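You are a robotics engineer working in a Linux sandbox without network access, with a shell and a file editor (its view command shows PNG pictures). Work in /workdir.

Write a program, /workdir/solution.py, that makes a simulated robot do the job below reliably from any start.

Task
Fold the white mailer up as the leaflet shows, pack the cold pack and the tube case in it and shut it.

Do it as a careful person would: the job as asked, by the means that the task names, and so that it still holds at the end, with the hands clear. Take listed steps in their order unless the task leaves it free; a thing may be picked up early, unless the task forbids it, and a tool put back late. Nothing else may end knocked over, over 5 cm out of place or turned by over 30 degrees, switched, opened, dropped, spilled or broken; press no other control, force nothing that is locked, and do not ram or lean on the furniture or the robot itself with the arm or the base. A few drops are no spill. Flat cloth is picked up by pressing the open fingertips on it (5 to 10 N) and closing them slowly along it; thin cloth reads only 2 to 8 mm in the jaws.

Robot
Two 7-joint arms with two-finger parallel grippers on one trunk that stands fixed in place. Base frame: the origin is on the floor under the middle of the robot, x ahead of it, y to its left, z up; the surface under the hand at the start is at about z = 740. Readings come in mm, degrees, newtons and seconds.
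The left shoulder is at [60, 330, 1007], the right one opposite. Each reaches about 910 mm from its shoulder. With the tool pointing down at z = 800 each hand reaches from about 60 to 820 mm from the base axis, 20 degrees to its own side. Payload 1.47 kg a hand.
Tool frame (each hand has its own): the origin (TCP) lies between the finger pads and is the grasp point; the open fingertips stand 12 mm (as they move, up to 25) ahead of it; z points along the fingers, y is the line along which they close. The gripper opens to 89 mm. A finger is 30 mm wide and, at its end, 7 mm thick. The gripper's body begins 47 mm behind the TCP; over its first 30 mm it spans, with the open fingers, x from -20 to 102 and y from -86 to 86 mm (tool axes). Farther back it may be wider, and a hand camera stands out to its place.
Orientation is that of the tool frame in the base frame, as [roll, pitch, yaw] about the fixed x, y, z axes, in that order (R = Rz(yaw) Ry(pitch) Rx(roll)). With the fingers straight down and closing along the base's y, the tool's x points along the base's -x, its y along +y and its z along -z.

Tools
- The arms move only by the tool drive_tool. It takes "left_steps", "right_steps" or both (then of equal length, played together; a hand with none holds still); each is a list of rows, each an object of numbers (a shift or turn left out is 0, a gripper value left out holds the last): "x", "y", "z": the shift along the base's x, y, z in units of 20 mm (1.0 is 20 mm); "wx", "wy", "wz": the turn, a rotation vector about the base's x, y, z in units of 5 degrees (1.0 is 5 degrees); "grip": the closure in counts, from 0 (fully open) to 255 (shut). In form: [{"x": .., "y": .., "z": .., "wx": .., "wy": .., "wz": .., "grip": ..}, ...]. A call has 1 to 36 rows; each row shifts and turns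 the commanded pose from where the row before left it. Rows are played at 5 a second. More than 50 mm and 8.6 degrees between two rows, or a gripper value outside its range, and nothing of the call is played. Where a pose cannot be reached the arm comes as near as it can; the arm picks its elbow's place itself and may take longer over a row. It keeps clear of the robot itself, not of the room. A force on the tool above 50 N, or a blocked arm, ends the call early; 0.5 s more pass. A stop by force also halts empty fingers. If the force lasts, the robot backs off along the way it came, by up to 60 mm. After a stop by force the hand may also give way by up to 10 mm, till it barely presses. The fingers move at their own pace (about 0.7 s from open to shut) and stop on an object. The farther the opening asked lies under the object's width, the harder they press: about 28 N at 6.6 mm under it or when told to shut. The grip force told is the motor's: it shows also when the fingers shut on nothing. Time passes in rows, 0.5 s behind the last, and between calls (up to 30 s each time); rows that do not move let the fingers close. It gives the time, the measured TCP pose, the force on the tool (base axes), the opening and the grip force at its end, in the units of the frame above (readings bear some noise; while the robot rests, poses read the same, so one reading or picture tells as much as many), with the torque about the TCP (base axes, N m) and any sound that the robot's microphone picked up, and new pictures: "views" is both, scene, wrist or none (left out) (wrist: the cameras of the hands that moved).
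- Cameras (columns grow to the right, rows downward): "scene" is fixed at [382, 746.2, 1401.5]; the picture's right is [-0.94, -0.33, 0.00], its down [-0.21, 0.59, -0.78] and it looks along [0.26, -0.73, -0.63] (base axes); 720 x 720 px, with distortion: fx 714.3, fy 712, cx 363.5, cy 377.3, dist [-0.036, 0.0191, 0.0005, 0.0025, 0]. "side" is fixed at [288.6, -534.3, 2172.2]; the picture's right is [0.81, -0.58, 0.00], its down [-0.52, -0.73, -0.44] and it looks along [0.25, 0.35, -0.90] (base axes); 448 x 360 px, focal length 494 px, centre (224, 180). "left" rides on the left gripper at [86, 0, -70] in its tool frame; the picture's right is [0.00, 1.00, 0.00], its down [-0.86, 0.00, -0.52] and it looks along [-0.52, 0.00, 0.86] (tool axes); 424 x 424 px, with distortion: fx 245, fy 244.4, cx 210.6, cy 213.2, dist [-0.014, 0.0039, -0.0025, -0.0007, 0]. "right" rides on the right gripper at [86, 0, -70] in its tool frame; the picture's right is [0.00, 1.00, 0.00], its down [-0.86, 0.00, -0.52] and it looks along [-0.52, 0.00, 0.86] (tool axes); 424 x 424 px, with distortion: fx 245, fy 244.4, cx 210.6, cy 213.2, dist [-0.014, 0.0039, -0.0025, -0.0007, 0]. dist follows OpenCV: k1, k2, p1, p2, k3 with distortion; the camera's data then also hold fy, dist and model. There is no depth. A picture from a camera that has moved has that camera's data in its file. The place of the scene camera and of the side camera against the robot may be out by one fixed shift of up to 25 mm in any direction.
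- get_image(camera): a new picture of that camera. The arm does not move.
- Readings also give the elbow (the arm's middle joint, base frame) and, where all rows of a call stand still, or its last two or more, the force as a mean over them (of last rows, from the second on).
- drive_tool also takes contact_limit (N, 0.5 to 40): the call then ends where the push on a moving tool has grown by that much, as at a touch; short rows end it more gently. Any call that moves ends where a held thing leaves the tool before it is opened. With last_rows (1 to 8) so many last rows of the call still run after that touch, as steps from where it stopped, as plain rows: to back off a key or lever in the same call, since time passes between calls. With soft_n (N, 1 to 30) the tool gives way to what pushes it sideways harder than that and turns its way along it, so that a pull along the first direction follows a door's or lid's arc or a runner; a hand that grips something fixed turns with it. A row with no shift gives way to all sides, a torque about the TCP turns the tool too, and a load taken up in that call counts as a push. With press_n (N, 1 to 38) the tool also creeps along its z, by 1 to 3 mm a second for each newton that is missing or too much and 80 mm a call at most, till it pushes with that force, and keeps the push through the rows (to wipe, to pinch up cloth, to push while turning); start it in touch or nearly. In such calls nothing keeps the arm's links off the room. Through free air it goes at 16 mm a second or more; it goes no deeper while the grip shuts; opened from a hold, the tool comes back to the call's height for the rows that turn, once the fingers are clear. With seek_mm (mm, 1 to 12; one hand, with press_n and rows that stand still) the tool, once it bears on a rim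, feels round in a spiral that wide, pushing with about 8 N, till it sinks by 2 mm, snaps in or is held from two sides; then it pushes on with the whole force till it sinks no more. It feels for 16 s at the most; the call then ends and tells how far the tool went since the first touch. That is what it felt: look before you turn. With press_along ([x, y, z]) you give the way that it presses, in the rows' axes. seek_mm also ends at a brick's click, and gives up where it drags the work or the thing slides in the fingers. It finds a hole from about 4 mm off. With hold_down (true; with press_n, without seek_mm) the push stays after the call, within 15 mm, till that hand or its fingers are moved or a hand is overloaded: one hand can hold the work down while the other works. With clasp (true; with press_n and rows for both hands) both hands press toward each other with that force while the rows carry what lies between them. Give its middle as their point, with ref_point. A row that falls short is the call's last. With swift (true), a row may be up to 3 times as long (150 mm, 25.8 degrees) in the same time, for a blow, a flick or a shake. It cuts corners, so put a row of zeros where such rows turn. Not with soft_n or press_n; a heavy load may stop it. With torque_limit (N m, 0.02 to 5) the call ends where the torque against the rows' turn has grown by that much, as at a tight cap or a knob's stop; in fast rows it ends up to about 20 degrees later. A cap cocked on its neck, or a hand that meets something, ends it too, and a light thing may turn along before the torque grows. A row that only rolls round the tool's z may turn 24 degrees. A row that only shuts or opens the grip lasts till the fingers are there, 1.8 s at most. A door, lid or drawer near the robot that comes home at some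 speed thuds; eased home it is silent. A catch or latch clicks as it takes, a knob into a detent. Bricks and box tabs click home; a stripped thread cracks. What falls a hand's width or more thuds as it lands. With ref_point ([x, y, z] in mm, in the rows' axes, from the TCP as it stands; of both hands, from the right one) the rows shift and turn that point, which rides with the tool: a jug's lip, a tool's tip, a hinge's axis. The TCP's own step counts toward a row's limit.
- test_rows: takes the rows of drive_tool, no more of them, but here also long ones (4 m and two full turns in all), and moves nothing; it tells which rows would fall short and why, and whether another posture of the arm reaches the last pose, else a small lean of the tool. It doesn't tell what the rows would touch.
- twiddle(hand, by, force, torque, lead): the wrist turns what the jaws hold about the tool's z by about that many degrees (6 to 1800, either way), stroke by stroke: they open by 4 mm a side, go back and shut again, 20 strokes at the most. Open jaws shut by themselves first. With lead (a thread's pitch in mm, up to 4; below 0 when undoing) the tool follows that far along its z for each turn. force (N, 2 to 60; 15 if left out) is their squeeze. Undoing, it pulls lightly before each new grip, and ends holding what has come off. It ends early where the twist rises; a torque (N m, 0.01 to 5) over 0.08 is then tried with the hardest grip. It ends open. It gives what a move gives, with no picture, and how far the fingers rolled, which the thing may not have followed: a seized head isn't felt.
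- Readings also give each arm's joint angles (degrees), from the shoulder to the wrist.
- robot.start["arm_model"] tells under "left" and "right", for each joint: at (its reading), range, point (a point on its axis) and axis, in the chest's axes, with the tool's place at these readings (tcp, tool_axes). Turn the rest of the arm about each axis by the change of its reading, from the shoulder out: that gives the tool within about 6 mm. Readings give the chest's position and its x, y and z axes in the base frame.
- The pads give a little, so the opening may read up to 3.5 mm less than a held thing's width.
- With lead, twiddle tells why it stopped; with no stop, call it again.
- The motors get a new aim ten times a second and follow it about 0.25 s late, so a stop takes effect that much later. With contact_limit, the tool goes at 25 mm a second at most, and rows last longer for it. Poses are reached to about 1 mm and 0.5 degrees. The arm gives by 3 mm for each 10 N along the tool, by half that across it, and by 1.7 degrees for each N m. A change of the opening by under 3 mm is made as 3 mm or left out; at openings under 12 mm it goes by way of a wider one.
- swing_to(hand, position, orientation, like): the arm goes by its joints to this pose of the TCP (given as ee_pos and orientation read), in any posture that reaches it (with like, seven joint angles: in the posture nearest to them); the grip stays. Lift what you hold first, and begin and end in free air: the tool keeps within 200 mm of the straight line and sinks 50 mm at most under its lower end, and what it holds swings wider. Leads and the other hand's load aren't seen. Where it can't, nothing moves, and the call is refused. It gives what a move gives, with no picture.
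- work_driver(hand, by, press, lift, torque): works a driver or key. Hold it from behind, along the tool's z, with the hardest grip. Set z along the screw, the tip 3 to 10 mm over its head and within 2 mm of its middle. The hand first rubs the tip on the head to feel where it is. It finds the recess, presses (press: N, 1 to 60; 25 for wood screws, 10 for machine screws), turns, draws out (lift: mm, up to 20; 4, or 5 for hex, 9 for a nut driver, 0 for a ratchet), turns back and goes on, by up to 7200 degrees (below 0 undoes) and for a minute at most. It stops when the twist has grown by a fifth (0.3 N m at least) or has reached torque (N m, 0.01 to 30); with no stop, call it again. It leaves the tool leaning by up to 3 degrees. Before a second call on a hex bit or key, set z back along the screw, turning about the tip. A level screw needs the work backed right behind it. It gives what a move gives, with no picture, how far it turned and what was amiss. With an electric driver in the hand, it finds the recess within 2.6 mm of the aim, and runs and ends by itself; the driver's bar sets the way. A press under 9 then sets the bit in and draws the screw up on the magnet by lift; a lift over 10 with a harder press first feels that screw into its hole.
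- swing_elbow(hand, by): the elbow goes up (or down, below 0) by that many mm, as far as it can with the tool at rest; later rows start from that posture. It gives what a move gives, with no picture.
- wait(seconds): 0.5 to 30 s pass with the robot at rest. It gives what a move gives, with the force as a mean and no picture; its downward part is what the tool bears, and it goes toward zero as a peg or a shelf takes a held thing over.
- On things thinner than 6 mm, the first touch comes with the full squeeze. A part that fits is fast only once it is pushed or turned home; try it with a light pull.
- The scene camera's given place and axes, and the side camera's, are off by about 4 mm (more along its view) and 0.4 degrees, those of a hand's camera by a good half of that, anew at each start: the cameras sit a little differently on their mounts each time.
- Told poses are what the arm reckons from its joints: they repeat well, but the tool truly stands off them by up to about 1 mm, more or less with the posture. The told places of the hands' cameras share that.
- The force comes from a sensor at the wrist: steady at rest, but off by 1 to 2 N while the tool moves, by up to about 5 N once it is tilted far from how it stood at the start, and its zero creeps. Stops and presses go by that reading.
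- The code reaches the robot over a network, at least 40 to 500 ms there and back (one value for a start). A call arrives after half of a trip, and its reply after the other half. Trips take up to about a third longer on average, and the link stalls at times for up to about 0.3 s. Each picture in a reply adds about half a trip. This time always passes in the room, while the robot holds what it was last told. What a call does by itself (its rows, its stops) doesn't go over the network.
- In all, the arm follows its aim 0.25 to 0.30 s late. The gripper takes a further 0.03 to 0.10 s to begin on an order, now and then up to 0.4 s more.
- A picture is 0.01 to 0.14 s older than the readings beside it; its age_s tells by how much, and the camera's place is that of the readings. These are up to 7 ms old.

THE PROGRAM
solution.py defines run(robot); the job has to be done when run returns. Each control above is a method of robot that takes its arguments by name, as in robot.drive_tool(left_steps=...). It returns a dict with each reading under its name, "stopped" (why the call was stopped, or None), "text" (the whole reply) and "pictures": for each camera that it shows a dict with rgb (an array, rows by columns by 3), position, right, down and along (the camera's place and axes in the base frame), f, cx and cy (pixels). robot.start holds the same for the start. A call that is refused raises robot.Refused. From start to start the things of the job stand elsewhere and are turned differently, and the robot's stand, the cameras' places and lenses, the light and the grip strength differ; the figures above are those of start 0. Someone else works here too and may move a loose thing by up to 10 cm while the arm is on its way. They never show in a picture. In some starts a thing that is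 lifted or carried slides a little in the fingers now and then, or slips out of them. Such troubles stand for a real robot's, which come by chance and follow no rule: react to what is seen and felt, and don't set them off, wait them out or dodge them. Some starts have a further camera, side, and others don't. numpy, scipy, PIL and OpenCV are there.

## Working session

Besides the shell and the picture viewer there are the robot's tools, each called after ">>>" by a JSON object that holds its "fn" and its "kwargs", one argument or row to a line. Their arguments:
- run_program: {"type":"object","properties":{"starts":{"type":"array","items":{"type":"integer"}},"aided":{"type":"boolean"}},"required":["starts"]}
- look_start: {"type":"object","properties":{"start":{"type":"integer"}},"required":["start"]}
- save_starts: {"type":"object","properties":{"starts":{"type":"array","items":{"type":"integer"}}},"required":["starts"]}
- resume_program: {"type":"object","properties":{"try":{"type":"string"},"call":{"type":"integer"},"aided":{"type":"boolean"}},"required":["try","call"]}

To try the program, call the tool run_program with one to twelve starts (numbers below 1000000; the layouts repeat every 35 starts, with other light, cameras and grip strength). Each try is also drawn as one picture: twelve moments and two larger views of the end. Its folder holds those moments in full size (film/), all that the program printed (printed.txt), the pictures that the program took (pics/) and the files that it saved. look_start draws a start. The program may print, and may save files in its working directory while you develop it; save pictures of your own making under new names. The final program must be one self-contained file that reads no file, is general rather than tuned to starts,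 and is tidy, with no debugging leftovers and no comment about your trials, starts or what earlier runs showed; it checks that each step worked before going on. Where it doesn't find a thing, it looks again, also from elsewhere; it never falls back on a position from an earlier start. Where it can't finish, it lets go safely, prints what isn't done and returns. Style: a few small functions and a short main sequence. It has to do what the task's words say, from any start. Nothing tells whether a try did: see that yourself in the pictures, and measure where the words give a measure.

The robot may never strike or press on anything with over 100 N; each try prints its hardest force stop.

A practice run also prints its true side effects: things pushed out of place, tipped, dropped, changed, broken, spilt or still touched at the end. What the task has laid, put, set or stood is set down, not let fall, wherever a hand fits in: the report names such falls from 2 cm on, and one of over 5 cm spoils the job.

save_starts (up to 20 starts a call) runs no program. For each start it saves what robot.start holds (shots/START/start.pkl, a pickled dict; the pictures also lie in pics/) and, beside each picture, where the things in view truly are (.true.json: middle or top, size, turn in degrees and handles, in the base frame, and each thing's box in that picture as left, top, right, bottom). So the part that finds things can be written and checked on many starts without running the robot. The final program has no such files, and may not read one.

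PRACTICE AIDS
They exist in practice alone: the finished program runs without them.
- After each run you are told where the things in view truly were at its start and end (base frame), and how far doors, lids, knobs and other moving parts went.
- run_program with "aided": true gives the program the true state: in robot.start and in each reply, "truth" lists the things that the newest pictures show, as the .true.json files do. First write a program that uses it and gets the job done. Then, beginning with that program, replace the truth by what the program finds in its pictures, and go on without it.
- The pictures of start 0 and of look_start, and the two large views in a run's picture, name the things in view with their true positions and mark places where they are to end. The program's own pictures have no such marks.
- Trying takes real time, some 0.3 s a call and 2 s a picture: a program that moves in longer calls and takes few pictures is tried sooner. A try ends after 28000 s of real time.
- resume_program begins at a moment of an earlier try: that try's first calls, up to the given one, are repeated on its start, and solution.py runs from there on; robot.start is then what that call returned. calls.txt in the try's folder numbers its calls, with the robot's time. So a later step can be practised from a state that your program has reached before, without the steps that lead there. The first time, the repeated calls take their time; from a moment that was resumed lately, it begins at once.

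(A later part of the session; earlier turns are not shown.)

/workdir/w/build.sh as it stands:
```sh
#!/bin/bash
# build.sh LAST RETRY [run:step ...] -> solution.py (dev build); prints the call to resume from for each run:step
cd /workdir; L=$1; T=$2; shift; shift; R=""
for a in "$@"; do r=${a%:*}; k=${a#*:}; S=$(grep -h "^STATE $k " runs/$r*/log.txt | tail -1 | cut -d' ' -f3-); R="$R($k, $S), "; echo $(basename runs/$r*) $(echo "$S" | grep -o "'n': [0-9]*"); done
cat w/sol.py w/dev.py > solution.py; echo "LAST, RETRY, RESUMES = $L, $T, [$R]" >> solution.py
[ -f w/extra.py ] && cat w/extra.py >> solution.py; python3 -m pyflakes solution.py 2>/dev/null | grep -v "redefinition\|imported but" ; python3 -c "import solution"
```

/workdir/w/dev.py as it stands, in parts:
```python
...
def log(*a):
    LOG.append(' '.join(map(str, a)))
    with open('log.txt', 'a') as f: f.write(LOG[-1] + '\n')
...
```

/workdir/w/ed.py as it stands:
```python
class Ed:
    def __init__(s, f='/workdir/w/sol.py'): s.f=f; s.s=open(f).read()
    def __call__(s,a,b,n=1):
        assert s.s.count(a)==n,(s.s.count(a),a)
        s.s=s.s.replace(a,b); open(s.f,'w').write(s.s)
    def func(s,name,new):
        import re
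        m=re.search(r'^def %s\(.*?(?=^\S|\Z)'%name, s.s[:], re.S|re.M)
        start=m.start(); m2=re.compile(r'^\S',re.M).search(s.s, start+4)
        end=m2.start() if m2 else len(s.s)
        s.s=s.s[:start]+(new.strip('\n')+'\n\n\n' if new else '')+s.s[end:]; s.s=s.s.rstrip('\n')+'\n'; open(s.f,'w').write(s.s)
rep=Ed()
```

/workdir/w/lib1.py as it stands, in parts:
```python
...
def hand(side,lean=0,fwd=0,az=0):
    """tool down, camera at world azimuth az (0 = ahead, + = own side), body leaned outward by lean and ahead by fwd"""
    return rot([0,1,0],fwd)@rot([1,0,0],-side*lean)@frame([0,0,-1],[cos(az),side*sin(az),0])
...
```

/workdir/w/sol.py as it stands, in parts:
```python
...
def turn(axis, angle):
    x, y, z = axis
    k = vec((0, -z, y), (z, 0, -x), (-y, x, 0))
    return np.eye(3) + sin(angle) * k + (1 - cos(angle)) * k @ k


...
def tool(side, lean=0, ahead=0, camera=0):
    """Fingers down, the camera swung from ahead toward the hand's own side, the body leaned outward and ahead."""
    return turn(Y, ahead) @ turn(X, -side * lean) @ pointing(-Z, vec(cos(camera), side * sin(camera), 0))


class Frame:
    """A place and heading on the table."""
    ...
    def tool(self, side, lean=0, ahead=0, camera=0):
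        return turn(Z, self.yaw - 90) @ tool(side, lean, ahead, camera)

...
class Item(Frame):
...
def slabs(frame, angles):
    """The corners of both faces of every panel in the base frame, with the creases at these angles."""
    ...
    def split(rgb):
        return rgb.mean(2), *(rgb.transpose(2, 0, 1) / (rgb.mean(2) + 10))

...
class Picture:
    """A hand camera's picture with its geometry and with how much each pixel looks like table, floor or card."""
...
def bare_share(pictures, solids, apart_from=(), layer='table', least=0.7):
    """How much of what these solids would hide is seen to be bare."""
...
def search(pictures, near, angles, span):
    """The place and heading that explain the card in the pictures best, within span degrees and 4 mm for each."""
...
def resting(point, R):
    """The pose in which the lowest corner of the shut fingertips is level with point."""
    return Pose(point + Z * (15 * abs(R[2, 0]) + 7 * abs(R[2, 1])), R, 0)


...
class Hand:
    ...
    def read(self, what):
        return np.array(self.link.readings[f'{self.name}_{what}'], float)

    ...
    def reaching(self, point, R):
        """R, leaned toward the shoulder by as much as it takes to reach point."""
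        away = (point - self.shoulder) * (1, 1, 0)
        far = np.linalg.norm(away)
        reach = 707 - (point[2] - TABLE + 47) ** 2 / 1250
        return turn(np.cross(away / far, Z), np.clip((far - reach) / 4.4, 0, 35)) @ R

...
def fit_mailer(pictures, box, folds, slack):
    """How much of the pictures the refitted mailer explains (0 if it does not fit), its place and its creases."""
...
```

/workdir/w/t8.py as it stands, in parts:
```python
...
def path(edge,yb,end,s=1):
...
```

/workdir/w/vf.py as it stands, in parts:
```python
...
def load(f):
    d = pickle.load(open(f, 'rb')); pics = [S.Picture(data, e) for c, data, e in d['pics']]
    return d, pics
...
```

```bash
cd /workdir; for s in 131 136; do grep -A6 "^STROKE" runs/091_start$s/log.txt | grep -v "fit\|^--" | cut -c1-260; echo; done; ls runs/090_start136/film runs/090_start131/film runs/077_start109/film | tr '\n' ' '
```

```text
STROKE [ 477.4   81.8 -105.5] [ 471.7   55.  -153.5]
   #30 drive t46 l [430 159 768] F[0.4 0.  0. ] w0.0 g23 J[ 10   9  14 150   9  13  57] r [562  10 768] F[-0.1  0.6 -0.2] w0.0 g22 J[ 19  43  15  91   0  49 -11] 
   #31 drive t47 l [430 159 767] F[-1.8  1.2  6.2] w0.0 g23 J[ 10   9  14 150   9  12  57] r [562  10 767] F[-2.5 -1.3  6.2] w0.0 g22 J[ 19  43  15  91   0  49 -11] 
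   #32 drive t51 l [477 168 768] F[-3.7  0.8  9.7] w0.0 g23 J[ -1  16  20 138   9  23  19] r [510 -28 768] F[-1.2 -0.3  2.8] w0.0 g23 J[ 22  29  10 116   9  32  14] stopped in row 14 (left hand): the force on the tool changed by as much as was asked; the comma
   #33 drive t52 l [476 168 837] F[0.1 0.1 0.1] w0.0 g23 J[ -3   5  21 136  12  35  18] r [511 -28 837] F[-0.2  0.6 -0.3] w0.0 g22 J[ 21  21  11 114   9  42  15] 
   #34 drive t55 l [442 260 964] F[ 0.3  0.1 -0.1] w0.0 g22 J[-12 -17  16 134  16  62  86] r [ 441 -149  964] F[0.1 0.3 0.1] w0.0 g22 J[ 18 -12   3 131  12  57 105] 
STROKE [ 466.6   74.  -121. ] [ 471.7   55.  -169. ]
   #37 drive t60 l [415 144 768] F[ 0.1  0.  -0.2] w0.0 g23 J[  2   8  24 151   3  12  64] r [547  -4 768] F[-0.5  0.7  0.7] w0.0 g22 J[ 20  39  13  97   2  46 -13] 
   #38 drive t62 l [415 144 767] F[-1.6  1.2  5.2] w0.0 g22 J[  2   8  24 151   3  12  64] r [547  -4 767] F[-2.2 -2.1  5.6] w0.0 g22 J[ 20  39  13  97   2  46 -13] 
   #39 drive t63 l [425 150 768] F[ 0.3  0.2 -0.3] w0.0 g23 J[ -2  10  26 149   5  14  53] r [539 -13 768] F[-1.  -0.1  1.6] w0.0 g22 J[ 20  36  12 102   4  43  -7] stopped in row 4 (left hand): the force on the tool changed by as much as was asked; the comman
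   #40 drive t64 l [425 149 838] F[ 0.2  0.  -0.3] w0.0 g22 J[ -4  -4  29 148  15  28  47] r [540 -12 838] F[-0.3  0.5  0. ] w0.0 g22 J[ 19  29  13 101   5  51  -7] 
   #41 drive t68 l [441 259 964] F[-0.1  0.1 -0.4] w0.0 g23 J[-16 -17  20 134  18  62  85] r [ 441 -150  963] F[0.  0.6 0. ] w0.0 g22 J[ 17 -12   4 131  12  57 105] 
STROKE [ 466.5   72.1 -124.3] [ 471.7   55.  -172.3]
   #44 drive t74 l [414 141 768] F[ 0.4 -0.1 -0.1] w0.0 g22 J[ -2   8  28 151   0  12  67] r [545  -8 768] F[-0.1  0.3  1.2] w0.0 g22 J[ 19  38  13  98   2  46 -13] 
   #45 drive t75 l [414 141 767] F[-1.6  1.4  5.6] w0.0 g22 J[ -2   9  28 151   0  12  68] r [545  -8 767] F[-2.3 -0.8  5.4] w0.0 g23 J[ 19  39  13  98   2  46 -13] 
   #46 drive t78 l [456 155 768] F[0.4 0.2 0.4] w0.0 g23 J[-13  15  33 142   0  20  34] r [510 -36 768] F[-0.6  0.   1.6] w0.0 g22 J[ 21  29  10 115   9  34   7] stopped in row 11 (left hand): the force on the tool changed by as much as was asked; the commande
   #47 drive t79 l [456 154 837] F[ 0.2 -0.1 -0.3] w0.0 g23 J[-18   2  39 140  12  32  27] r [510 -36 838] F[-0.1  0.5  0.3] w0.0 g22 J[ 21  21  10 114   9  43   8] 
   #48 drive t82 l [442 259 964] F[ 0.   0.  -0.2] w0.0 g23 J[-28 -18  31 134  22  64  81] r [ 442 -149  964] F[0.2 0.8 0. ] w0.0 g22 J[ 18 -11   3 131  12  57 105] 
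STROKE [ 466.5   67.2 -137.1] [ 471.7   55.  -183.5]
   #51 drive t88 l [414 134 768] F[-1.5  0.3  2.9] w0.0 g23 J[-14  11  39 150 -10  12  74] r [541 -18 768] F[-0.2  0.5 -0.3] w0.0 g22 J[ 19  37  12 101   4  45 -14] 
   #52 drive t89 l [414 134 767] F[-1.8  1.3  5.9] w0.0 g22 J[-13  11  38 150 -11  12  74] r [542 -18 767] F[-2.2 -0.9  5.3] w0.0 g22 J[ 19  37  12 101   4  45 -14] 
   #53 drive t93 l [488 148 768] F[ 0.1 -0.1  0.2] w0.0 g23 J[-26  26  45 132 -18  28  27] r [476 -51 767] F[-0.3  0.5  2.1] w0.0 g22 J[ 26  22   6 127  14  26  23] stopped in row 17 (left hand): the force on the tool changed by as much as was asked; the comma
   #54 drive t94 l [487 148 838] F[ 0.   0.  -0.5] w0.0 g23 J[-36  15  56 131  -5  38  19] r [477 -51 837] F[-0.2  0.3 -0.1] w0.0 g22 J[ 26  13   5 126  12  36  26] 
   #55 drive t97 l [441 260 964] F[ 0.1  0.  -0.5] w0.0 g23 J[-49 -25  48 134  31  68  74] r [ 443 -149  963] F[ 0.5  0.3 -0.1] w0.0 g22 J[ 21 -11   0 131  11  57 105] 
STROKE [ 465.5   62.3 -156.7] [ 471.7   55.  -183.5]
   #58 drive t102 l [431 139 768] F[-0.6  0.1  1.8] w0.0 g23 J[-26  16  47 146 -15  17  57] r [511 -43 768] F[-0.1 -0.2  1.8] w0.0 g22 J[ 22  29   8 115  11  36  -3] 
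   #59 drive t104 l [431 139 767] F[-1.6  1.   5.8] w0.0 g23 J[-26  16  47 146 -15  17  57] r [511 -43 767] F[-1.9 -0.9  5.6] w0.0 g22 J[ 22  29   8 115  11  36  -3] 
   #60 drive t108 l [517 129 767] F[-2.2  1.3  4.2] w0.0 g23 J[-27  36  48 120 -27  39  15] r [442 -54 767] F[ 2.  -0.4  4.1] w0.0 g22 J[ 36  17  -1 136  16  19  44] 
   #61 drive t109 l [519 129 836] F[ 0.2  0.1 -0.3] w0.0 g23 J[-33  28  56 119 -18  47  11] r [441 -54 835] F[0.2 0.6 0.5] w0.0 g22 J[ 38   7  -3 135  11  30  48] 
   #62 drive t112 l [440 258 964] F[ 0.  -0.1 -0.5] w0.0 g22 J[-53 -28  51 134  34  69  71] r [ 441 -149  964] F[-0.1  0.6 -0.1] w0.0 g22 J[ 29 -12  -8 131   9  57 107] 
STROKE [ 470.3   58.3 -177.5] [ 405.4   55.7 -183.5]
   #65 drive t116 l [479 139 768] F[ 0.2 -0.3  0.1] w0.0 g23 J[-28  26  47 134 -22  25  40] r [499 -58 768] F[0.  0.8 0.2] w0.0 g22 J[ 32  25  -2 121  20  32   8] 
   #66 drive t118 l [480 139 767] F[-1.7  0.8  5.1] w0.0 g22 J[-28  26  47 134 -22  25  40] r [499 -58 767] F[-2.6 -1.   6.3] w0.0 g22 J[ 31  25  -2 121  20  31   8] 
   #67 drive t123 l [407 135 767] F[1.9 0.3 3. ] w0.0 g23 J[-37  18  59 147 -17  22  31] r [390 -62 767] F[ 2.  -0.2  5.3] w0.0 g21 J[ 39  12   0 143  23  19  22] 
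   #68 drive t124 l [407 136 835] F[ 0.1  0.  -0.5] w0.0 g22 J[-77  14 101 146  -7  34  25] r [390 -62 835] F[0.  0.3 0. ] w0.0 g22 J[ 40   1  -3 142  15  31  30] 
   #69 drive t127 l [375 260 965] F[-0.2  0.  -0.4] w0.0 g23 J[-132   38  144  146  -13   64  112] r [ 375 -149  964] F[-0.1  0.7 -0.2] w0.0 g22 J[ 24 -24   1 142  11  58 110] 
STROKE [ 404.5   55.8 -182.8] [ 389.    55.  -183.5]
   #72 drive t131 l [407 138 768] F[ 0.2  0.  -0.2] w0.0 g23 J[-35  16  57 148 -12  20  32] r [410 -60 768] F[0.  0.5 0.2] w0.0 g22 J[ 35  14   1 139  22  22  16] 
   #73 drive t132 l [407 138 767] F[-1.6  0.8  4. ] w0.0 g23 J[-34  16  56 148 -13  20  33] r [410 -61 767] F[-1.6 -0.9  6. ] w0.0 g22 J[ 35  14   1 139  22  22  16] 
   #74 drive t134 l [390 136 767] F[2.4 0.3 4. ] w0.0 g23 J[-37  14  61 151 -10  19  32] r [388 -62 767] F[2.6 0.3 4.3] w0.0 g22 J[ 36  12   2 144  22  19  19] 
   #75 drive t135 l [388 136 835] F[-0.3 -0.2 -0.4] w0.0 g22 J[-89  15 114 150  -8  32  31] r [385 -62 835] F[-0.4  0.7  0.3] w0.0 g22 J[ 37   0   0 143  15  31  25] 
   #76 drive t138 l [359 260 963] F[-0.2 -0.3 -0.5] w0.0 g22 J[-136   41  147  148  -12   65  112] r [ 359 -149  963] F[-0.3  0.3 -0.1] w0.0 g22 J[ 21 -27   5 145  13  58 109] 

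STROKE [492.4 -48.  -64.3] [471.8 -55.  -16.3]
   #46 drive t73 l [579  36 768] F[-0.4  0.6  0.1] w0.0 g20 J[ 16  41  13  93   2  49 -16] r [ 448 -113  768] F[-0.1  0.2 -0.1] w0.0 g17 J[ 20  14   8 142   7  15  63] 
   #47 drive t74 l [580  36 767] F[-3.   2.   6.3] w0.0 g19 J[ 16  42  13  93   2  49 -16] r [ 448 -112  767] F[-1.8 -0.9  5.8] w0.0 g18 J[ 20  14   8 142   7  15  63] 
   #48 drive t82 l [420  27 767] F[1.9 0.7 4.2] w0.0 g19 J[ 46  17  -6 137  10  16  73] r [ 551 -123  767] F[-0.1 -1.5  3.3] w0.0 g18 J[ -1  33  23 110  -4  43 -19] 
   #49 drive t84 l [422  26 835] F[ 0.  -0.1 -0.1] w0.0 g20 J[ 48   7  -8 136   5  27  77] r [ 551 -122  836] F[ 0.2  0.1 -0.2] w0.0 g18 J[ -3  26  25 108  -2  52 -20] 
   #50 drive t89 l [441 150 963] F[-0.1  0.4 -0.2] w0.0 g20 J[ 37 -12 -15 131   8  57 108] r [ 442 -259  964] F[0.1 0.  0.1] w0.0 g18 J[-11 -17  15 135  16  62  86] 
STROKE [470.9 -76.4 -19.6] [471.8 -55.    3.5]
   #53 drive t94 l [510  28 767] F[-0.3  0.4  0.5] w0.0 g20 J[ 37  30  -6 113  22  37  -5] r [ 443 -159  768] F[0.1 0.1 0. ] w0.0 g17 J[  3  11  19 146  13  17  30] 
   #54 drive t96 l [510  28 767] F[-2.4  1.8  5.3] w0.0 g20 J[ 37  30  -6 113  22  37  -5] r [ 443 -159  767] F[-1.8 -0.4  4.9] w0.0 g18 J[  3  11  19 145  13  17  30] 
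   #55 drive t100 l [445  58 767] F[2.4 0.7 4.9] w0.0 g19 J[ 48  18 -13 135  27  21  32] r [ 511 -130  767] F[-2.2 -1.6  5.3] w0.0 g18 J[ -1  25  22 124   2  33  -3] 
   #56 drive t101 l [443  58 834] F[-0.1  0.4 -0.4] w0.0 g19 J[ 52   8 -18 135  16  30  41] r [ 511 -129  836] F[ 0.   0.1 -0.2] w0.0 g17 J[ -3  16  24 122   6  43  -4] 
   #57 drive t105 l [441 148 964] F[-0.2  0.2 -0.5] w0.0 g20 J[ 42 -12 -20 131   6  56 109] r [ 442 -260  964] F[ 0.1  0.1 -0.1] w0.0 g18 J[-12 -16  16 134  16  62  86] 
STROKE [469.3 -58.4  -1.5] [404.3 -55.6   3.5]
   #60 drive t110 l [496  58 768] F[-0.3  0.2 -0.3] w0.0 g20 J[ 43  25 -13 121  28  33   3] r [ 480 -141  768] F[ 0.  -0.3  0. ] w0.0 g18 J[  2  18  20 134   6  25  19] 
   #61 drive t111 l [496  58 767] F[-2.7  1.8  5.8] w0.0 g20 J[ 43  26 -13 121  28  33   3] r [ 480 -141  767] F[-2.3 -1.   6.1] w0.0 g18 J[  2  18  20 134   6  24  19] 
   #62 drive t116 l [392  61 767] F[2.3 0.5 4.7] w0.0 g19 J[ 52  12 -12 143  29  20  17] r [ 405 -137  767] F[ 2.  -0.6  5.1] w0.0 g18 J[  0   9  27 148  14  21   9] 
   #63 drive t118 l [391  62 835] F[-0.2  0.3 -0.5] w0.0 g19 J[ 54   1 -17 142  15  31  29] r [ 404 -137  834] F[ 0.1  0.2 -0.1] w0.0 g18 J[ -1  -4  28 146  19  35   7] 
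   #64 drive t121 l [375 148 964] F[-0.3  0.1 -0.4] w0.0 g20 J[ 37 -24 -11 142   5  57 114] r [ 374 -260  965] F[ 0.  -0.1 -0.3] w0.0 g17 J[-19 -33  22 146  24  67  80] 
STROKE [403.4 -56.7   2.9] [389.  -55.    3.5]
   #67 drive t126 l [408  60 768] F[-0.3  0.3 -0.2] w0.0 g20 J[ 52  15 -14 139  30  24  10] r [ 406 -139  768] F[ 0.1  0.2 -0.1] w0.0 g17 J[  1   9  26 148  16  20  12] 
   #68 drive t127 l [409  59 766] F[-2.6  2.   6.2] w0.0 g20 J[ 52  15 -14 139  30  24  10] r [ 405 -138  767] F[-2.  -0.9  5.4] w0.0 g17 J[  1   9  25 148  16  20  12] 
   #69 drive t129 l [388  61 767] F[1.9 0.8 4.5] w0.0 g19 J[ 53  12 -14 142  30  22  13] r [ 389 -136  767] F[ 2.  -1.2  5.6] w0.0 g17 J[  2   7  27 151  17  18  12] 
   #70 drive t130 l [386  62 833] F[-0.2  0.3 -0.4] w0.0 g20 J[ 55   1 -18 142  16  32  24] r [ 387 -136  834] F[ 0.1  0.2 -0.2] w0.0 g18 J[  1  -7  27 150  22  33  10] 
   #71 drive t134 l [360 150 964] F[-0.1  0.1 -0.6] w0.0 g20 J[ 36 -28  -9 145   5  58 116] r [ 359 -259  964] F[ 0.   0.2 -0.3] w0.0 g18 J[-18 -36  21 148  24  69  80] 

runs/077_start109/film: 00_0s.png 01_26s.png 02_52s.png 03_80s.png 04_112s.png 05_140s.png 06_234s.png 07_311s.png 08_386s.png 09_490s.png 10_608s.png 11_730s.png  runs/090_start131/film: 00_0s.png 01_25s.png 02_48s.png 03_88s.png 04_116s.png 05_148s.png 06_187s.png 07_270s.png 08_363s.png 09_510s.png 10_640s.png 11_772s.png  runs/090_start136/film: 00_0s.png 01_26s.png 02_60s.png 03_84s.png 04_111s.png 05_159s.png 06_206s.png 07_342s.png 08_427s.png 09_541s.png 10_754s.png 11_834s.png 
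```

```bash
cd /workdir; python3 - <<'E'
import glob,re,numpy as np
rows=[]
for f in sorted(glob.glob('runs/0[5-9]*/log.txt')):
    L=open(f).read().split('\n'); step=None
    for i,l in enumerate(L):
        if l.startswith('STEP'): step=l.split()[2]
        if step in('raise_back_wall','lay_blank') and ' drive ' in l and l.count('J[')==2:
            z=[int(m) for m in re.findall(r'[lr] \[ *-?\d+ +-?\d+ +(\d+)\]',l)]
            p=L[i-1]; q=L[i-2]
            zp=[int(m) for m in re.findall(r'[lr] \[ *-?\d+ +-?\d+ +(\d+)\]',p)]; zq=[int(m) for m in re.findall(r'[lr] \[ *-?\d+ +-?\d+ +(\d+)\]',q)]
            if len(zp)==2==len(zq) and max(zp+zq)<775 and max(z)<790:
                g=lambda s:([np.array(m.split(),int) for m in re.findall(r'[lr] \[([^\]]*)\]',s)],[np.array(m.split(),int) for m in re.findall(r'J\[([^\]]*)\]',s)])
                m=re.search(r'stopped in row (\d+) \((\w+) hand\): (.{30})',l)
                rows.append((f[5:-8],g(p),g(l),m and m.groups()))
print(len(rows),sum(1 for r in rows if r[3]))
for r in rows:
    if r[3]:
        k=0 if r[3][1]=='left' else 1
        print(r[0],r[3][0],r[3][1][0],r[1][0][k][:2],r[1][1][k],'->',r[2][0][k][:2],r[2][1][k],r[3][2][-8:])
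j6=np.array([min(r[1][1][0][5],r[1][1][1][5],r[2][1][0][5],r[2][1][1][5]) for r in rows]); st=np.array([bool(r[3]) for r in rows])
for a,b in((-90,10),(10,14),(14,18),(18,22),(22,30),(30,90)): m=(j6>=a)&(j6<b); print(a,b,m.sum(),st[m].sum())
E
```

```text
Traceback (most recent call last):
  File "<stdin>", line 6, in <module>
IndexError: list index out of range
```

```bash
cd /workdir; python3 - <<'E'
import glob,re,numpy as np
rows=[]
for f in sorted(glob.glob('runs/0[5-9]*/log.txt')):
    L=open(f).read().split('\n'); step=None
    for i,l in enumerate(L):
        if l.startswith('STEP') and len(l.split())>2: step=l.split()[2]
        if step in('raise_back_wall','lay_blank') and ' drive ' in l and l.count('J[')==2:
            z=[int(m) for m in re.findall(r'[lr] \[ *-?\d+ +-?\d+ +(\d+)\]',l)]
            p=L[i-1]; q=L[i-2]
            zp=[int(m) for m in re.findall(r'[lr] \[ *-?\d+ +-?\d+ +(\d+)\]',p)]; zq=[int(m) for m in re.findall(r'[lr] \[ *-?\d+ +-?\d+ +(\d+)\]',q)]
            if len(zp)==2==len(zq)==len(z) and max(zp+zq)<775 and max(z)<790:
                g=lambda s:([np.array(m.split(),int) for m in re.findall(r'[lr] \[([^\]]*)\]',s)],[np.array(m.split(),int) for m in re.findall(r'J\[([^\]]*)\]',s)])
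                m=re.search(r'stopped in row (\d+) \((\w+) hand\): (.{30})',l)
                rows.append((f[5:-8],g(p),g(l),m and m.groups()))
print(len(rows),sum(1 for r in rows if r[3]))
for r in rows:
    if r[3]:
        k=0 if r[3][1]=='left' else 1
        print(r[0],r[3][0],r[3][1][0],r[1][0][k][:2],r[1][1][k],'->',r[2][0][k][:2],r[2][1][k],r[3][2][-8:])
j6=np.array([min(r[1][1][0][5],r[1][1][1][5],r[2][1][0][5],r[2][1][1][5]) for r in rows]); st=np.array([bool(r[3]) for r in rows])
for a,b in((-90,10),(10,14),(14,18),(18,22),(22,30),(30,90)): m=(j6>=a)&(j6<b); print(a,b,m.sum(),st[m].sum())
E
```

```text
387 11
053_start4 18 r [ 352 -107] [ 14   3  23 158   5   9  73] -> [ 411 -148] [  0   8  26 149  15  18  22] passed i
060_start4 8 r [ 388 -141] [-66 -96  87 145 100 101 -27] -> [ 363 -139] [-60 -95  88 149 100 100 -27] orearm o
061_start4 11 r [ 353 -114] [ 26   2  10 159  10   9  69] -> [ 386 -134] [ 19   5  12 154  20  14  35] changed 
061_start4 11 r [ 356 -112] [ 15   3  22 158   6   9  72] -> [ 411 -139] [  2   9  24 148  14  18  25] changed 
061_start4 19 r [ 351 -111] [ -1   3  37 159   2   8  75] -> [ 419 -139] [-15  12  39 146   4  19  25] passed i
076_start74 28 l [486  34] [ 29  28   3 115  14  40 -21] -> [376  28] [ 59  13 -13 144  15  14  71] changed 
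088_start22 32 l [586 286] [ -9  32  12 108   2  47 -41] -> [450 249] [  0   8  10 147  21  21  10] changed 
091_start131 14 l [430 159] [ 10   9  14 150   9  12  57] -> [477 168] [ -1  16  20 138   9  23  19] changed 
091_start131 4 l [415 144] [  2   8  24 151   3  12  64] -> [425 150] [ -2  10  26 149   5  14  53] changed 
091_start131 11 l [414 141] [ -2   9  28 151   0  12  68] -> [456 155] [-13  15  33 142   0  20  34] changed 
091_start131 17 l [414 134] [-13  11  38 150 -11  12  74] -> [488 148] [-26  26  45 132 -18  28  27] changed 
-90 10 6 5
10 14 25 4
14 18 107 0
18 22 73 1
22 30 141 1
30 90 35 0
```

```bash
cd /workdir/w; python3 - <<'E'
from ed import rep
rep('''    """Drags the blank toward goal under a fingertip of each hand; the blank lags behind them."""
''','''    """Drags the blank toward goal under a fingertip of each hand; the blank lags behind them.

    In wide turns close to the robot the hands lean ahead, which keeps their wrists from straightening.
    """
''')
rep('''    paths = {hand: [resting(p, hand.reaching(p, Q @ tool(hand.side, 10))) for p, Q in zip(way + inward, turns)]
''','''    ahead = turn(Y, np.clip(570 - box.x, 0, abs(angle)) / 8)
    paths = {hand: [resting(p, hand.reaching(p, ahead @ Q @ tool(hand.side, 10))) for p, Q in zip(way + inward, turns)]
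''')
E
python3 lint.py sol.py; awk 'length>120' sol.py; cd ..; w/build.sh 2 True; cat > w/evm.py <<'E'
import sys,glob,pickle,numpy as np,importlib
sys.path.insert(0,'/workdir/w'); import sol, sol_v11
from multiprocessing import Pool
def one(f):
    d=pickle.load(open(f,'rb')); m=d['truth'].get('white mailer'); out=[]
    if not m: return
    for M in (sol_v11,sol):
        P=[M.Picture(r[1],r[2]) for r in d['pics']]
        b=M.Frame(*d['box'])
        if np.hypot(b.x-m['centre'][0],b.y-m['centre'][1])>12: return
        s,b,a=M.fit_mailer(P,b,d['folds'],d['slack'])
        out.append((s>0,np.hypot(b.x-m['centre'][0],b.y-m['centre'][1]),M.bare_share(P,M.slabs(b,a)),b.x,b.y,b.yaw))
    return f,out
if __name__=='__main__':
    F=[f for r in ('076','084','089') for f in sorted(glob.glob(f'/workdir/runs/{r}*/fit*.pkl'))][::2]
    R=[r for r in Pool(3).map(one,F) if r]; A=np.array([r[1] for r in R],float)
    print(len(R),'ok',A[:,:,0].sum(0),'err',np.percentile(A[:,:,1],[50,95,100],axis=0).round(2).T.tolist(),'bare',np.percentile(A[:,:,2],[50,95,99,100],axis=0).round(3).T.tolist())
    print('shift',np.percentile(np.abs(A[:,0,3:]-A[:,1,3:]).max(1),[50,95,99,100]).round(2))
    for r in R:
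        if r[1][0][0]!=r[1][1][0]: print(r)
E
(timeout 550 python3 w/evm.py > /tmp/evm.txt 2>&1 &)
```

```text
unused run
```

>>> {"fn": "run_program", "kwargs": {
  "starts": [131,136,109,4],
  "aided": true
}}

```text
start 131: the program ran to its end; ended at 102 s after 57 calls; force stops 0; side effects: none; picture: runs/092_start131/film.png
truly, at the start (base frame, mm): white mailer middle [477.0, 81.0, 741.0], turned -105.0 degrees; cold pack middle [631.0, 398.0, 748.0], turned -144.0 degrees; white mailer inside top [481.0, 79.0, 743.0], turned -105.0 degrees; tube case middle [458.0, -292.0, 751.0], turned -69.0 degrees; white mailer right wall top middle [435.0, -74.0, 741.0], turned to 0.0 degrees (shut 90.0, open 0.0); white mailer right inner wall middle [426.0, -107.0, 741.0], turned to 0.0 degrees (shut 90.0, open 0.0); white mailer right outer wall middle [444.0, -40.0, 741.0], turned to -0.0 degrees (shut 90.0, open 0.0); white mailer right back ear middle [528.0, -51.0, 741.0], turned to 0.0 degrees (shut 90.0, open 0.0); white mailer right front ear middle [366.0, -7.0, 741.0], turned to -0.0 degrees (shut 90.0, open 0.0); white mailer right lid wing middle [613.0, -65.0, 741.0], turned to 0.0 degrees (shut 90.0, open 0.0); white mailer back wall middle [559.0, 58.0, 741.0], turned to -0.0 degrees (shut 90.0, open 0.0); white mailer front wall middle [394.0, 103.0, 741.0], turned to 0.0 degrees (shut 90.0, open 0.0); white mailer lid middle [640.0, 36.0, 741.0], turned to -0.0 degrees (shut 90.0, open 0.0); white mailer left front ear middle [425.0, 212.0, 741.0], turned to -0.0 degrees (shut 90.0, open 0.0); white mailer left outer wall middle [509.0, 201.0, 741.0], turned to -0.0 degrees (shut 90.0, open 0.0); white mailer left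 wall top middle [519.0, 235.0, 741.0], turned to 0.0 degrees (shut 90.0, open 0.0)
truly, at the end (base frame, mm): white mailer middle [389.0, 54.0, 742.0], turned 177.0 degrees; cold pack middle [631.0, 398.0, 748.0], turned -144.0 degrees; white mailer inside top [389.0, 50.0, 743.0], turned 177.0 degrees; tube case middle [613.0, -324.0, 751.0], turned -70.0 degrees; white mailer lid middle [380.0, -116.0, 742.0], turned to 0.1 degrees (shut 90.0, open 0.0); white mailer tuck flap middle [375.0, -196.0, 742.0], turned to -0.0 degrees (shut 90.0, open 0.0); white mailer right lid wing middle [275.0, -110.0, 742.0], turned to 0.2 degrees (shut 90.0, open 0.0); white mailer back wall middle [384.0, -32.0, 742.0], turned to -0.0 degrees (shut 90.0, open 0.0); white mailer front wall middle [394.0, 139.0, 742.0], turned to 0.0 degrees (shut 90.0, open 0.0); white mailer left lid wing middle [485.0, -122.0, 742.0], turned to 0.2 degrees (shut 90.0, open 0.0); white mailer right front ear middle [280.0, 144.0, 742.0], turned to 0.0 degrees (shut 90.0, open 0.0); white mailer right back ear middle [271.0, -24.0, 742.0], turned to 0.2 degrees (shut 90.0, open 0.0); white mailer left back ear middle [498.0, -37.0, 742.0], turned to 0.2 degrees (shut 90.0, open 0.0); white mailer left front ear middle [507.0, 131.0, 742.0], turned to 0.1 degrees (shut 90.0, open 0.0); white mailer right outer wall middle [264.0, 60.0, 741.0], turned to -0.3 degrees (shut 90.0, open 0.0); white mailer right wall top middle [229.0, 62.0, 741.0], turned to -0.0 degrees (shut 90.0, open 0.0)
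truly, parts that move: white mailer right wall top turns from 90 (shut) to 0 (open) degrees: 0 at the start, 0 to 0 on the way, -0 at the end; white mailer right inner wall turns from 90 (shut) to 0 (open) degrees: 0 at the start, 0 to 0 on the way, -0 at the end; white mailer right outer wall turns from 90 (shut) to 0 (open) degrees: -0 at the start, -0.3 to -0 on the way, -0.3 at the end; white mailer right back ear turns from 90 (shut) to 0 (open) degrees: 0 at the start, 0 to 0.2 on the way, 0.2 at the end; white mailer right front ear turns from 90 (shut) to 0 (open) degrees: -0 at the start, -0 to -0 on the way, 0 at the end; white mailer right lid wing turns from 90 (shut) to 0 (open) degrees: 0 at the start, 0 to 0.2 on the way, 0.2 at the end; white mailer back wall turns from 90 (shut) to 0 (open) degrees: -0 at the start, -0.1 to -0 on the way, -0 at the end; white mailer front wall turns from 90 (shut) to 0 (open) degrees: 0 at the start, 0 to 0.2 on the way, 0 at the end
done; calls 57

start 136: the program ran to its end; ended at 135 s after 73 calls; force stops 0; side effects: none; picture: runs/092_start136/film.png
truly, at the start (base frame, mm): white mailer middle [491.0, -47.0, 741.0], turned -65.0 degrees; cold pack middle [507.0, 357.0, 748.0], turned 13.0 degrees; white mailer inside top [495.0, -45.0, 743.0], turned -65.0 degrees; tube case middle [513.0, -368.0, 751.0], turned -113.0 degrees; white mailer left inner wall middle [408.0, 128.0, 741.0], turned to 0.0 degrees (shut 90.0, open 0.0); white mailer left wall top middle [422.0, 97.0, 741.0], turned to 0.0 degrees (shut 90.0, open 0.0); white mailer left outer wall middle [437.0, 66.0, 741.0], turned to -0.0 degrees (shut 90.0, open 0.0); white mailer left back ear middle [518.0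, 92.0, 741.0], turned to 0.0 degrees (shut 90.0, open 0.0); white mailer left front ear middle [366.0, 19.0, 741.0], turned to -0.0 degrees (shut 90.0, open 0.0); white mailer left lid wing middle [599.0, 121.0, 741.0], turned to 0.0 degrees (shut 90.0, open 0.0); white mailer right front ear middle [464.0, -186.0, 741.0], turned to -0.0 degrees (shut 90.0, open 0.0); white mailer back wall middle [568.0, -10.0, 741.0], turned to -0.0 degrees (shut 90.0, open 0.0); white mailer front wall middle [414.0, -84.0, 741.0], turned to 0.0 degrees (shut 90.0, open 0.0); white mailer right outer wall middle [545.0, -160.0, 741.0], turned to -0.0 degrees (shut 90.0, open 0.0); white mailer right wall top middle [560.0, -192.0, 741.0], turned to 0.0 degrees (shut 90.0, open 0.0); white mailer lid middle [644.0, 26.0, 741.0], turned to -0.0 degrees (shut 90.0, open 0.0)
truly, at the end (base frame, mm): white mailer middle [389.0, -55.0, 742.0], turned 4.0 degrees; cold pack middle [618.0, 357.0, 748.0], turned 13.0 degrees; white mailer inside top [389.0, -51.0, 743.0], turned 4.0 degrees; tube case middle [572.0, -446.0, 751.0], turned -113.0 degrees; white mailer lid middle [378.0, 114.0, 742.0], turned to 0.1 degrees (shut 90.0, open 0.0); white mailer tuck flap middle [373.0, 194.0, 742.0], turned to 0.0 degrees (shut 90.0, open 0.0); white mailer left lid wing middle [273.0, 108.0, 742.0], turned to 0.3 degrees (shut 90.0, open 0.0); white mailer back wall middle [384.0, 31.0, 742.0], turned to -0.1 degrees (shut 90.0, open 0.0); white mailer front wall middle [395.0, -140.0, 742.0], turned to 0.0 degrees (shut 90.0, open 0.0); white mailer right lid wing middle [483.0, 121.0, 742.0], turned to 0.5 degrees (shut 90.0, open 0.0); white mailer left front ear middle [281.0, -146.0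, 742.0], turned to 0.2 degrees (shut 90.0, open 0.0); white mailer left back ear middle [270.0, 22.0, 742.0], turned to 0.3 degrees (shut 90.0, open 0.0); white mailer right back ear middle [497.0, 36.0, 742.0], turned to 0.2 degrees (shut 90.0, open 0.0); white mailer right front ear middle [508.0, -132.0, 742.0], turned to 0.1 degrees (shut 90.0, open 0.0); white mailer left outer wall middle [264.0, -63.0, 741.0], turned to -0.4 degrees (shut 90.0, open 0.0); white mailer left wall top middle [230.0, -65.0, 741.0], turned to -0.0 degrees (shut 90.0, open 0.0)
truly, parts that move: white mailer left inner wall turns from 90 (shut) to 0 (open) degrees: 0 at the start, 0 to 0 on the way, 0 at the end; white mailer left wall top turns from 90 (shut) to 0 (open) degrees: 0 at the start, 0 to 0 on the way, -0 at the end; white mailer left outer wall turns from 90 (shut) to 0 (open) degrees: -0 at the start, -0.4 to -0 on the way, -0.4 at the end; white mailer left back ear turns from 90 (shut) to 0 (open) degrees: 0 at the start, 0 to 0.4 on the way, 0.3 at the end; white mailer left front ear turns from 90 (shut) to 0 (open) degrees: -0 at the start, -0 to 0.2 on the way, 0.2 at the end; white mailer left lid wing turns from 90 (shut) to 0 (open) degrees: 0 at the start, 0 to 0.3 on the way, 0.3 at the end; white mailer right front ear turns from 90 (shut) to 0 (open) degrees: -0 at the start, -0 to 0.1 on the way, 0.1 at the end; white mailer back wall turns from 90 (shut) to 0 (open) degrees: -0 at the start, -0.1 to -0 on the way, -0.1 at the end
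done; calls 73

start 109: the program ran to its end; ended at 113 s after 64 calls; force stops 0; side effects: none; picture: runs/092_start109/film.png
truly, at the start (base frame, mm): white mailer middle [406.0, -47.0, 741.0], turned -76.0 degrees; cold pack middle [601.0, 326.0, 748.0], turned 172.0 degrees; white mailer inside top [410.0, -46.0, 743.0], turned -76.0 degrees; tube case middle [483.0, -349.0, 751.0], turned -6.0 degrees; white mailer right wall top middle [446.0, -201.0, 741.0], turned to 0.0 degrees (shut 90.0, open 0.0); white mailer right outer wall middle [437.0, -168.0, 741.0], turned to -0.0 degrees (shut 90.0, open 0.0); white mailer right inner wall middle [454.0, -235.0, 741.0], turned to 0.0 degrees (shut 90.0, open 0.0); white mailer right front ear middle [353.0, -178.0, 741.0], turned to -0.0 degrees (shut 90.0, open 0.0); white mailer left back ear middle [459.0, 85.0, 741.0], turned to 0.0 degrees (shut 90.0, open 0.0); white mailer left inner wall middle [357.0, 141.0, 741.0], turned to 0.0 degrees (shut 90.0, open 0.0); white mailer left wall top middle [366.0, 108.0, 741.0], turned to 0.0 degrees (shut 90.0, open 0.0); white mailer right back ear middle [516.0, -136.0, 741.0], turned to 0.0 degrees (shut 90.0, open 0.0); white mailer left outer wall middle [375.0, 74.0, 741.0], turned to -0.0 degrees (shut 90.0, open 0.0); white mailer left lid wing middle [544.0, 98.0, 741.0], turned to 0.0 degrees (shut 90.0, open 0.0); white mailer front wall middle [323.0, -68.0, 741.0], turned to 0.0 degrees (shut 90.0, open 0.0); white mailer back wall middle [489.0, -25.0, 741.0], turned to -0.0 degrees (shut 90.0, open 0.0)
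truly, at the end (base frame, mm): white mailer middle [326.0, -54.0, 742.0], turned 4.0 degrees; cold pack middle [601.0, 326.0, 748.0], turned 172.0 degrees; white mailer inside top [326.0, -50.0, 743.0], turned 4.0 degrees; tube case middle [484.0, -464.0, 751.0], turned -6.0 degrees; white mailer lid middle [316.0, 115.0, 742.0], turned to 0.1 degrees (shut 90.0, open 0.0); white mailer tuck flap middle [311.0, 195.0, 742.0], turned to -0.0 degrees (shut 90.0, open 0.0); white mailer left lid wing middle [211.0, 109.0, 742.0], turned to 0.2 degrees (shut 90.0, open 0.0); white mailer back wall middle [321.0, 32.0, 742.0], turned to -0.1 degrees (shut 90.0, open 0.0); white mailer front wall middle [332.0, -139.0, 742.0], turned to 0.0 degrees (shut 90.0, open 0.0); white mailer right lid wing middle [421.0, 122.0, 742.0], turned to 0.4 degrees (shut 90.0, open 0.0); white mailer left front ear middle [218.0, -145.0, 742.0], turned to 0.0 degrees (shut 90.0, open 0.0); white mailer left back ear middle [208.0, 23.0, 742.0], turned to 0.2 degrees (shut 90.0, open 0.0); white mailer right back ear middle [435.0, 37.0, 742.0], turned to 0.1 degrees (shut 90.0, open 0.0); white mailer right front ear middle [445.0, -131.0, 742.0], turned to 0.1 degrees (shut 90.0, open 0.0); white mailer left outer wall middle [202.0, -62.0, 742.0], turned to 0.0 degrees (shut 90.0, open 0.0); white mailer left wall top middle [167.0, -64.0, 742.0], turned to 0.0 degrees (shut 90.0, open 0.0)
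truly, parts that move: white mailer right wall top turns from 90 (shut) to 0 (open) degrees: 0 at the start, 0 to 0.3 on the way, 0.3 at the end; white mailer right outer wall turns from 90 (shut) to 0 (open) degrees: -0 at the start, -0 to -0 on the way, 0 at the end; white mailer right inner wall turns from 90 (shut) to 0 (open) degrees: 0 at the start, 0 to 0 on the way, 0 at the end; white mailer right front ear turns from 90 (shut) to 0 (open) degrees: -0 at the start, -0 to 0.1 on the way, 0.1 at the end; white mailer left back ear turns from 90 (shut) to 0 (open) degrees: 0 at the start, 0 to 0.2 on the way, 0.2 at the end; white mailer left inner wall turns from 90 (shut) to 0 (open) degrees: 0 at the start, 0 to 0 on the way, -0 at the end; white mailer left wall top turns from 90 (shut) to 0 (open) degrees: 0 at the start, 0 to 0 on the way, 0 at the end; white mailer right back ear turns from 90 (shut) to 0 (open) degrees: 0 at the start, 0 to 0.1 on the way, 0.1 at the end
done; calls 64

start 4: the program ran to its end; ended at 108 s after 57 calls; force stops 0; side effects: none; picture: runs/092_start4/film.png
truly, at the start (base frame, mm): white mailer middle [406.0, -47.0, 741.0], turned -76.0 degrees; cold pack middle [601.0, 326.0, 748.0], turned 172.0 degrees; white mailer inside top [410.0, -46.0, 743.0], turned -76.0 degrees; tube case middle [483.0, -349.0, 751.0], turned -6.0 degrees; white mailer right inner wall middle [454.0, -235.0, 741.0], turned to 0.0 degrees (shut 90.0, open 0.0); white mailer right wall top middle [446.0, -201.0, 741.0], turned to 0.0 degrees (shut 90.0, open 0.0); white mailer right front ear middle [353.0, -178.0, 741.0], turned to -0.0 degrees (shut 90.0, open 0.0); white mailer right outer wall middle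 [437.0, -168.0, 741.0], turned to -0.0 degrees (shut 90.0, open 0.0); white mailer left outer wall middle [375.0, 74.0, 741.0], turned to -0.0 degrees (shut 90.0, open 0.0); white mailer left wall top middle [366.0, 108.0, 741.0], turned to 0.0 degrees (shut 90.0, open 0.0); white mailer left inner wall middle [357.0, 141.0, 741.0], turned to 0.0 degrees (shut 90.0, open 0.0); white mailer left back ear middle [459.0, 85.0, 741.0], turned to 0.0 degrees (shut 90.0, open 0.0); white mailer left front ear middle [296.0, 42.0, 741.0], turned to -0.0 degrees (shut 90.0, open 0.0); white mailer right back ear middle [516.0, -136.0, 741.0], turned to 0.0 degrees (shut 90.0, open 0.0); white mailer front wall middle [323.0, -68.0, 741.0], turned to 0.0 degrees (shut 90.0, open 0.0); white mailer back wall middle [489.0, -25.0, 741.0], turned to -0.0 degrees (shut 90.0, open 0.0)
truly, at the end (base frame, mm): white mailer middle [325.0, -55.0, 742.0], turned 3.0 degrees; cold pack middle [601.0, 326.0, 748.0], turned 172.0 degrees; white mailer inside top [325.0, -51.0, 743.0], turned 3.0 degrees; tube case middle [485.0, -465.0, 751.0], turned -7.0 degrees; white mailer lid middle [315.0, 114.0, 742.0], turned to 0.1 degrees (shut 90.0, open 0.0); white mailer tuck flap middle [310.0, 195.0, 742.0], turned to 0.0 degrees (shut 90.0, open 0.0); white mailer left lid wing middle [210.0, 109.0, 742.0], turned to 0.3 degrees (shut 90.0, open 0.0); white mailer back wall middle [320.0, 31.0, 742.0], turned to -0.1 degrees (shut 90.0, open 0.0); white mailer front wall middle [330.0, -140.0, 742.0], turned to 0.0 degrees (shut 90.0, open 0.0); white mailer right lid wing middle [420.0, 121.0, 742.0], turned to 0.2 degrees (shut 90.0, open 0.0); white mailer left front ear middle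 [216.0, -145.0, 742.0], turned to 0.1 degrees (shut 90.0, open 0.0); white mailer left back ear middle [207.0, 23.0, 742.0], turned to 0.4 degrees (shut 90.0, open 0.0); white mailer right back ear middle [434.0, 36.0, 742.0], turned to 0.4 degrees (shut 90.0, open 0.0); white mailer right front ear middle [443.0, -132.0, 742.0], turned to 0.1 degrees (shut 90.0, open 0.0); white mailer left outer wall middle [200.0, -62.0, 742.0], turned to 0.1 degrees (shut 90.0, open 0.0); white mailer left wall top middle [165.0, -64.0, 742.0], turned to 0.0 degrees (shut 90.0, open 0.0)
truly, parts that move: white mailer right inner wall turns from 90 (shut) to 0 (open) degrees: 0 at the start, 0 to 0 on the way, 0 at the end; white mailer right wall top turns from 90 (shut) to 0 (open) degrees: 0 at the start, 0 to 0.2 on the way, 0.2 at the end; white mailer right front ear turns from 90 (shut) to 0 (open) degrees: -0 at the start, -0 to 0.1 on the way, 0.1 at the end; white mailer right outer wall turns from 90 (shut) to 0 (open) degrees: -0 at the start, -0 to -0 on the way, -0 at the end; white mailer left outer wall turns from 90 (shut) to 0 (open) degrees: -0 at the start, -0 to 0.1 on the way, 0.1 at the end; white mailer left wall top turns from 90 (shut) to 0 (open) degrees: 0 at the start, 0 to 0 on the way, 0 at the end; white mailer left inner wall turns from 90 (shut) to 0 (open) degrees: 0 at the start, 0 to 0 on the way, -0 at the end; white mailer left back ear turns from 90 (shut) to 0 (open) degrees: 0 at the start, 0 to 0.4 on the way, 0.4 at the end
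done; calls 57
```

```bash
cd /workdir; cat /tmp/evm.txt; grep -c "stopped\|TROUBLE" runs/092*/log.txt; for s in 131 136 109 4; do echo $s; grep -A3 "^STROKE" runs/092_start$s/log.txt | grep -v "^--" | awk 'NR%4==1||NR%4==2||NR%4==0' | sed 's/F\[[^]]*\] w[^J]*//g' | cut -c1-150; done
```

```text
417 ok [417. 417.] err [[0.99, 2.46, 3.87], [0.98, 2.47, 3.87]] bare [[0.001, 0.006, 0.011, 0.014], [0.001, 0.004, 0.008, 0.01]]
shift [0.01 0.08 0.12 0.22]
runs/092_start109/log.txt:0
runs/092_start131/log.txt:1
runs/092_start136/log.txt:0
runs/092_start4/log.txt:1
131
STROKE [ 477.4   81.7 -105.5] [ 471.4   55.  -153.5]
   #30 drive t43 l [436 159 770] J[  9  12  13 140  11  29  54] r [566  10 769] J[ 20  50  13  76   5  66 -14] 
   #32 drive t52 l [559 122 769] J[  0  41  22  96  -2  59 -20] r [428 -27 769] J[ 38  20  -1 128  16  31  66] 
STROKE [ 457.2   70.8 -147.4] [ 471.4   55.  -183.5]
   #37 drive t62 l [415 144 769] J[  4  10  21 145  13  25  44] r [518 -25 770] J[ 30  36  -1 101  18  53 -14] 
   #39 drive t69 l [536 123 769] J[ -3  35  24 107  -2  50 -11] r [436 -47 769] J[ 46  19 -10 130  25  30  46] 
STROKE [ 464.5   57.1 -175.5] [ 399.5   55.3 -183.5]
   #44 drive t78 l [473 138 768] J[  1  18  21 135   7  26  22] r [497 -59 769] J[ 40  26 -10 120  26  35   2] 
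   #46 drive t84 l [407 136 767] J[ -2  10  28 146  12  24   7] r [384 -60 767] J[ 49  12 -10 143  27  21  22] 
STROKE [ 397.6   55.7 -182.2] [ 389.    55.  -183.5]
   #51 drive t94 l [396 137 769] J[ -1   8  28 150  16  20  14] r [402 -60 768] J[ 46  14  -9 140  28  24  12] 
   #53 drive t97 l [389 136 767] J[ -1   7  29 151  17  19  11] r [388 -61 767] J[ 48  12  -8 143  28  21  15] 
136
STROKE [492.2 -47.9 -64.3] [471.7 -55.  -16.3]
   #46 drive t75 l [584  36 770] J[ 16  49  12  79   6  65 -19] r [ 453 -112  770] J[ 19  17   8 134  12  30  58] 
   #48 drive t84 l [424  27 768] J[ 39  20  -1 129  16  30  66] r [ 556 -123  768] J[  2  39  19  97   1  58 -22] 
STROKE [467.5 -71.4 -21. ] [471.7 -55.    3.5]
   #53 drive t95 l [512  34 770] J[ 31  32  -2 108  19  45  -6] r [ 438 -151  769] J[  7  12  16 141  13  26  32] 
   #55 drive t101 l [448  57 768] J[ 42  19  -8 131  25  28  34] r [ 516 -128  768] J[  1  28  20 117   4  42  -5] 
STROKE [472.  -53.4  -0.2] [407.  -54.6   3.5]
   #60 drive t110 l [496  64 768] J[ 37  24  -8 122  24  32   6] r [ 485 -134  768] J[  4  19  18 132   9  26  16] 
   #62 drive t117 l [396  62 767] J[ 44  13  -6 142  26  22  17] r [ 405 -137  767] J[  3   9  23 147  15  22  10] 
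STROKE [405.1 -55.6   2.7] [389.  -55.    3.5]
   #67 drive t126 l [411  62 768] J[ 41  14  -4 139  25  23  14] r [ 408 -136  769] J[  4   9  22 147  17  21  11] 
   #69 drive t130 l [389  62 767] J[ 43  12  -4 144  25  20  16] r [ 390 -136  767] J[  5   7  24 151  18  19  10] 
109
STROKE [405.6 -46.8 -75.5] [419.9 -55.  -27.5]
   #30 drive t44 l [489  34 770] J[ 28  33   2 104  17  55 -23] r [ 358 -114  770] J[ 27   5   7 151  19  24  59] 
   #32 drive t52 l [378  24 768] J[ 51  15  -8 136  22  28  66] r [ 509 -126  769] J[ 10  31  11 109   9  54 -27] 
STROKE [402.2 -69.2 -35.3] [419.9 -55.  -11. ]
   #37 drive t62 l [445  34 769] J[ 48  24 -15 122  29  41 -10] r [ 374 -152  769] J[ 16   4  12 153  22  22  28] 
   #39 drive t68 l [400  54 768] J[ 59  15 -20 138  32  26  32] r [ 470 -132  769] J[ 10  20  12 127  12  38  -9] 
STROKE [410.1 -55.4 -16.8] [345.1 -55.1 -11. ]
   #44 drive t77 l [443  62 768] J[ 56  20 -23 130  34  32   0] r [ 425 -137  768] J[ 13  11  13 144  18  22  14] 
   #46 drive t83 l [335  62 767] J[ 67   7 -21 151  32  18  21] r [ 352 -136  767] J[ 14   2  19 156  26  20   3] 
STROKE [346.1 -56.1 -12.5] [326.9 -55.    3.5]
   #51 drive t92 l [401  58 768] J[ 61  17 -25 135  35  33  -6] r [ 352 -134  769] J[ 10   2  23 156  24  20  24] 
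   #53 drive t97 l [328  59 767] J[ 73   6 -26 151  32  19  30] r [ 373 -133  768] J[  7   7  22 149  19  27  -2] 
STROKE [335.1 -59.    3.2] [326.9 -55.    3.5]
   #58 drive t106 l [338  57 768] J[ 74   8 -28 150  34  19  14] r [ 336 -142  768] J[ 12  -1  22 160  30  18   6] 
   #60 drive t108 l [327  62 767] J[ 75   6 -28 152  34  17  15] r [ 327 -136  767] J[ 13  -2  24 161  32  17   6] 
4
STROKE [407.  -46.8 -75.4] [419.7 -55.  -27.4]
   #30 drive t48 l [490  34 770] J[ 28  34   2 104  17  55 -23] r [ 359 -115  769] J[ 27   5   7 150  19  25  58] 
   #32 drive t57 l [377  24 769] J[ 51  15  -8 137  22  28  66] r [ 508 -127  768] J[ 10  31  11 109   9  54 -27] 
STROKE [406.3 -71.5 -32. ] [342.6 -58.3 -11. ]
   #37 drive t67 l [474  34 769] J[ 45  27 -14 117  28  42  -7] r [ 414 -155  768] J[ 13   9  11 146  20  24  24] 
   #39 drive t75 l [325  54 768] J[ 61   6 -14 151  29  20  38] r [ 387 -136  768] J[ 10   9  16 145  19  30  -8] 
STROKE [351.  -62.1  -9.9] [326.7 -55.    3.5]
   #44 drive t85 l [399  51 768] J[ 58  16 -20 136  33  31  -1] r [ 359 -144  769] J[ 10   2  21 156  24  20  20] 
   #46 drive t90 l [327  61 768] J[ 67   6 -21 152  31  18  29] r [ 366 -134  767] J[  8   5  21 151  21  25  -1] 
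STROKE [334.3 -57.2   3.9] [326.7 -55.    3.5]
   #51 drive t99 l [335  60 768] J[ 69   7 -23 151  32  18  16] r [ 337 -138  769] J[ 13  -1  22 159  30  18   6] 
   #53 drive t102 l [328  62 767] J[ 69   6 -23 152  32  18  16] r [ 326 -135  767] J[ 14  -2  23 161  32  17   7] 
```

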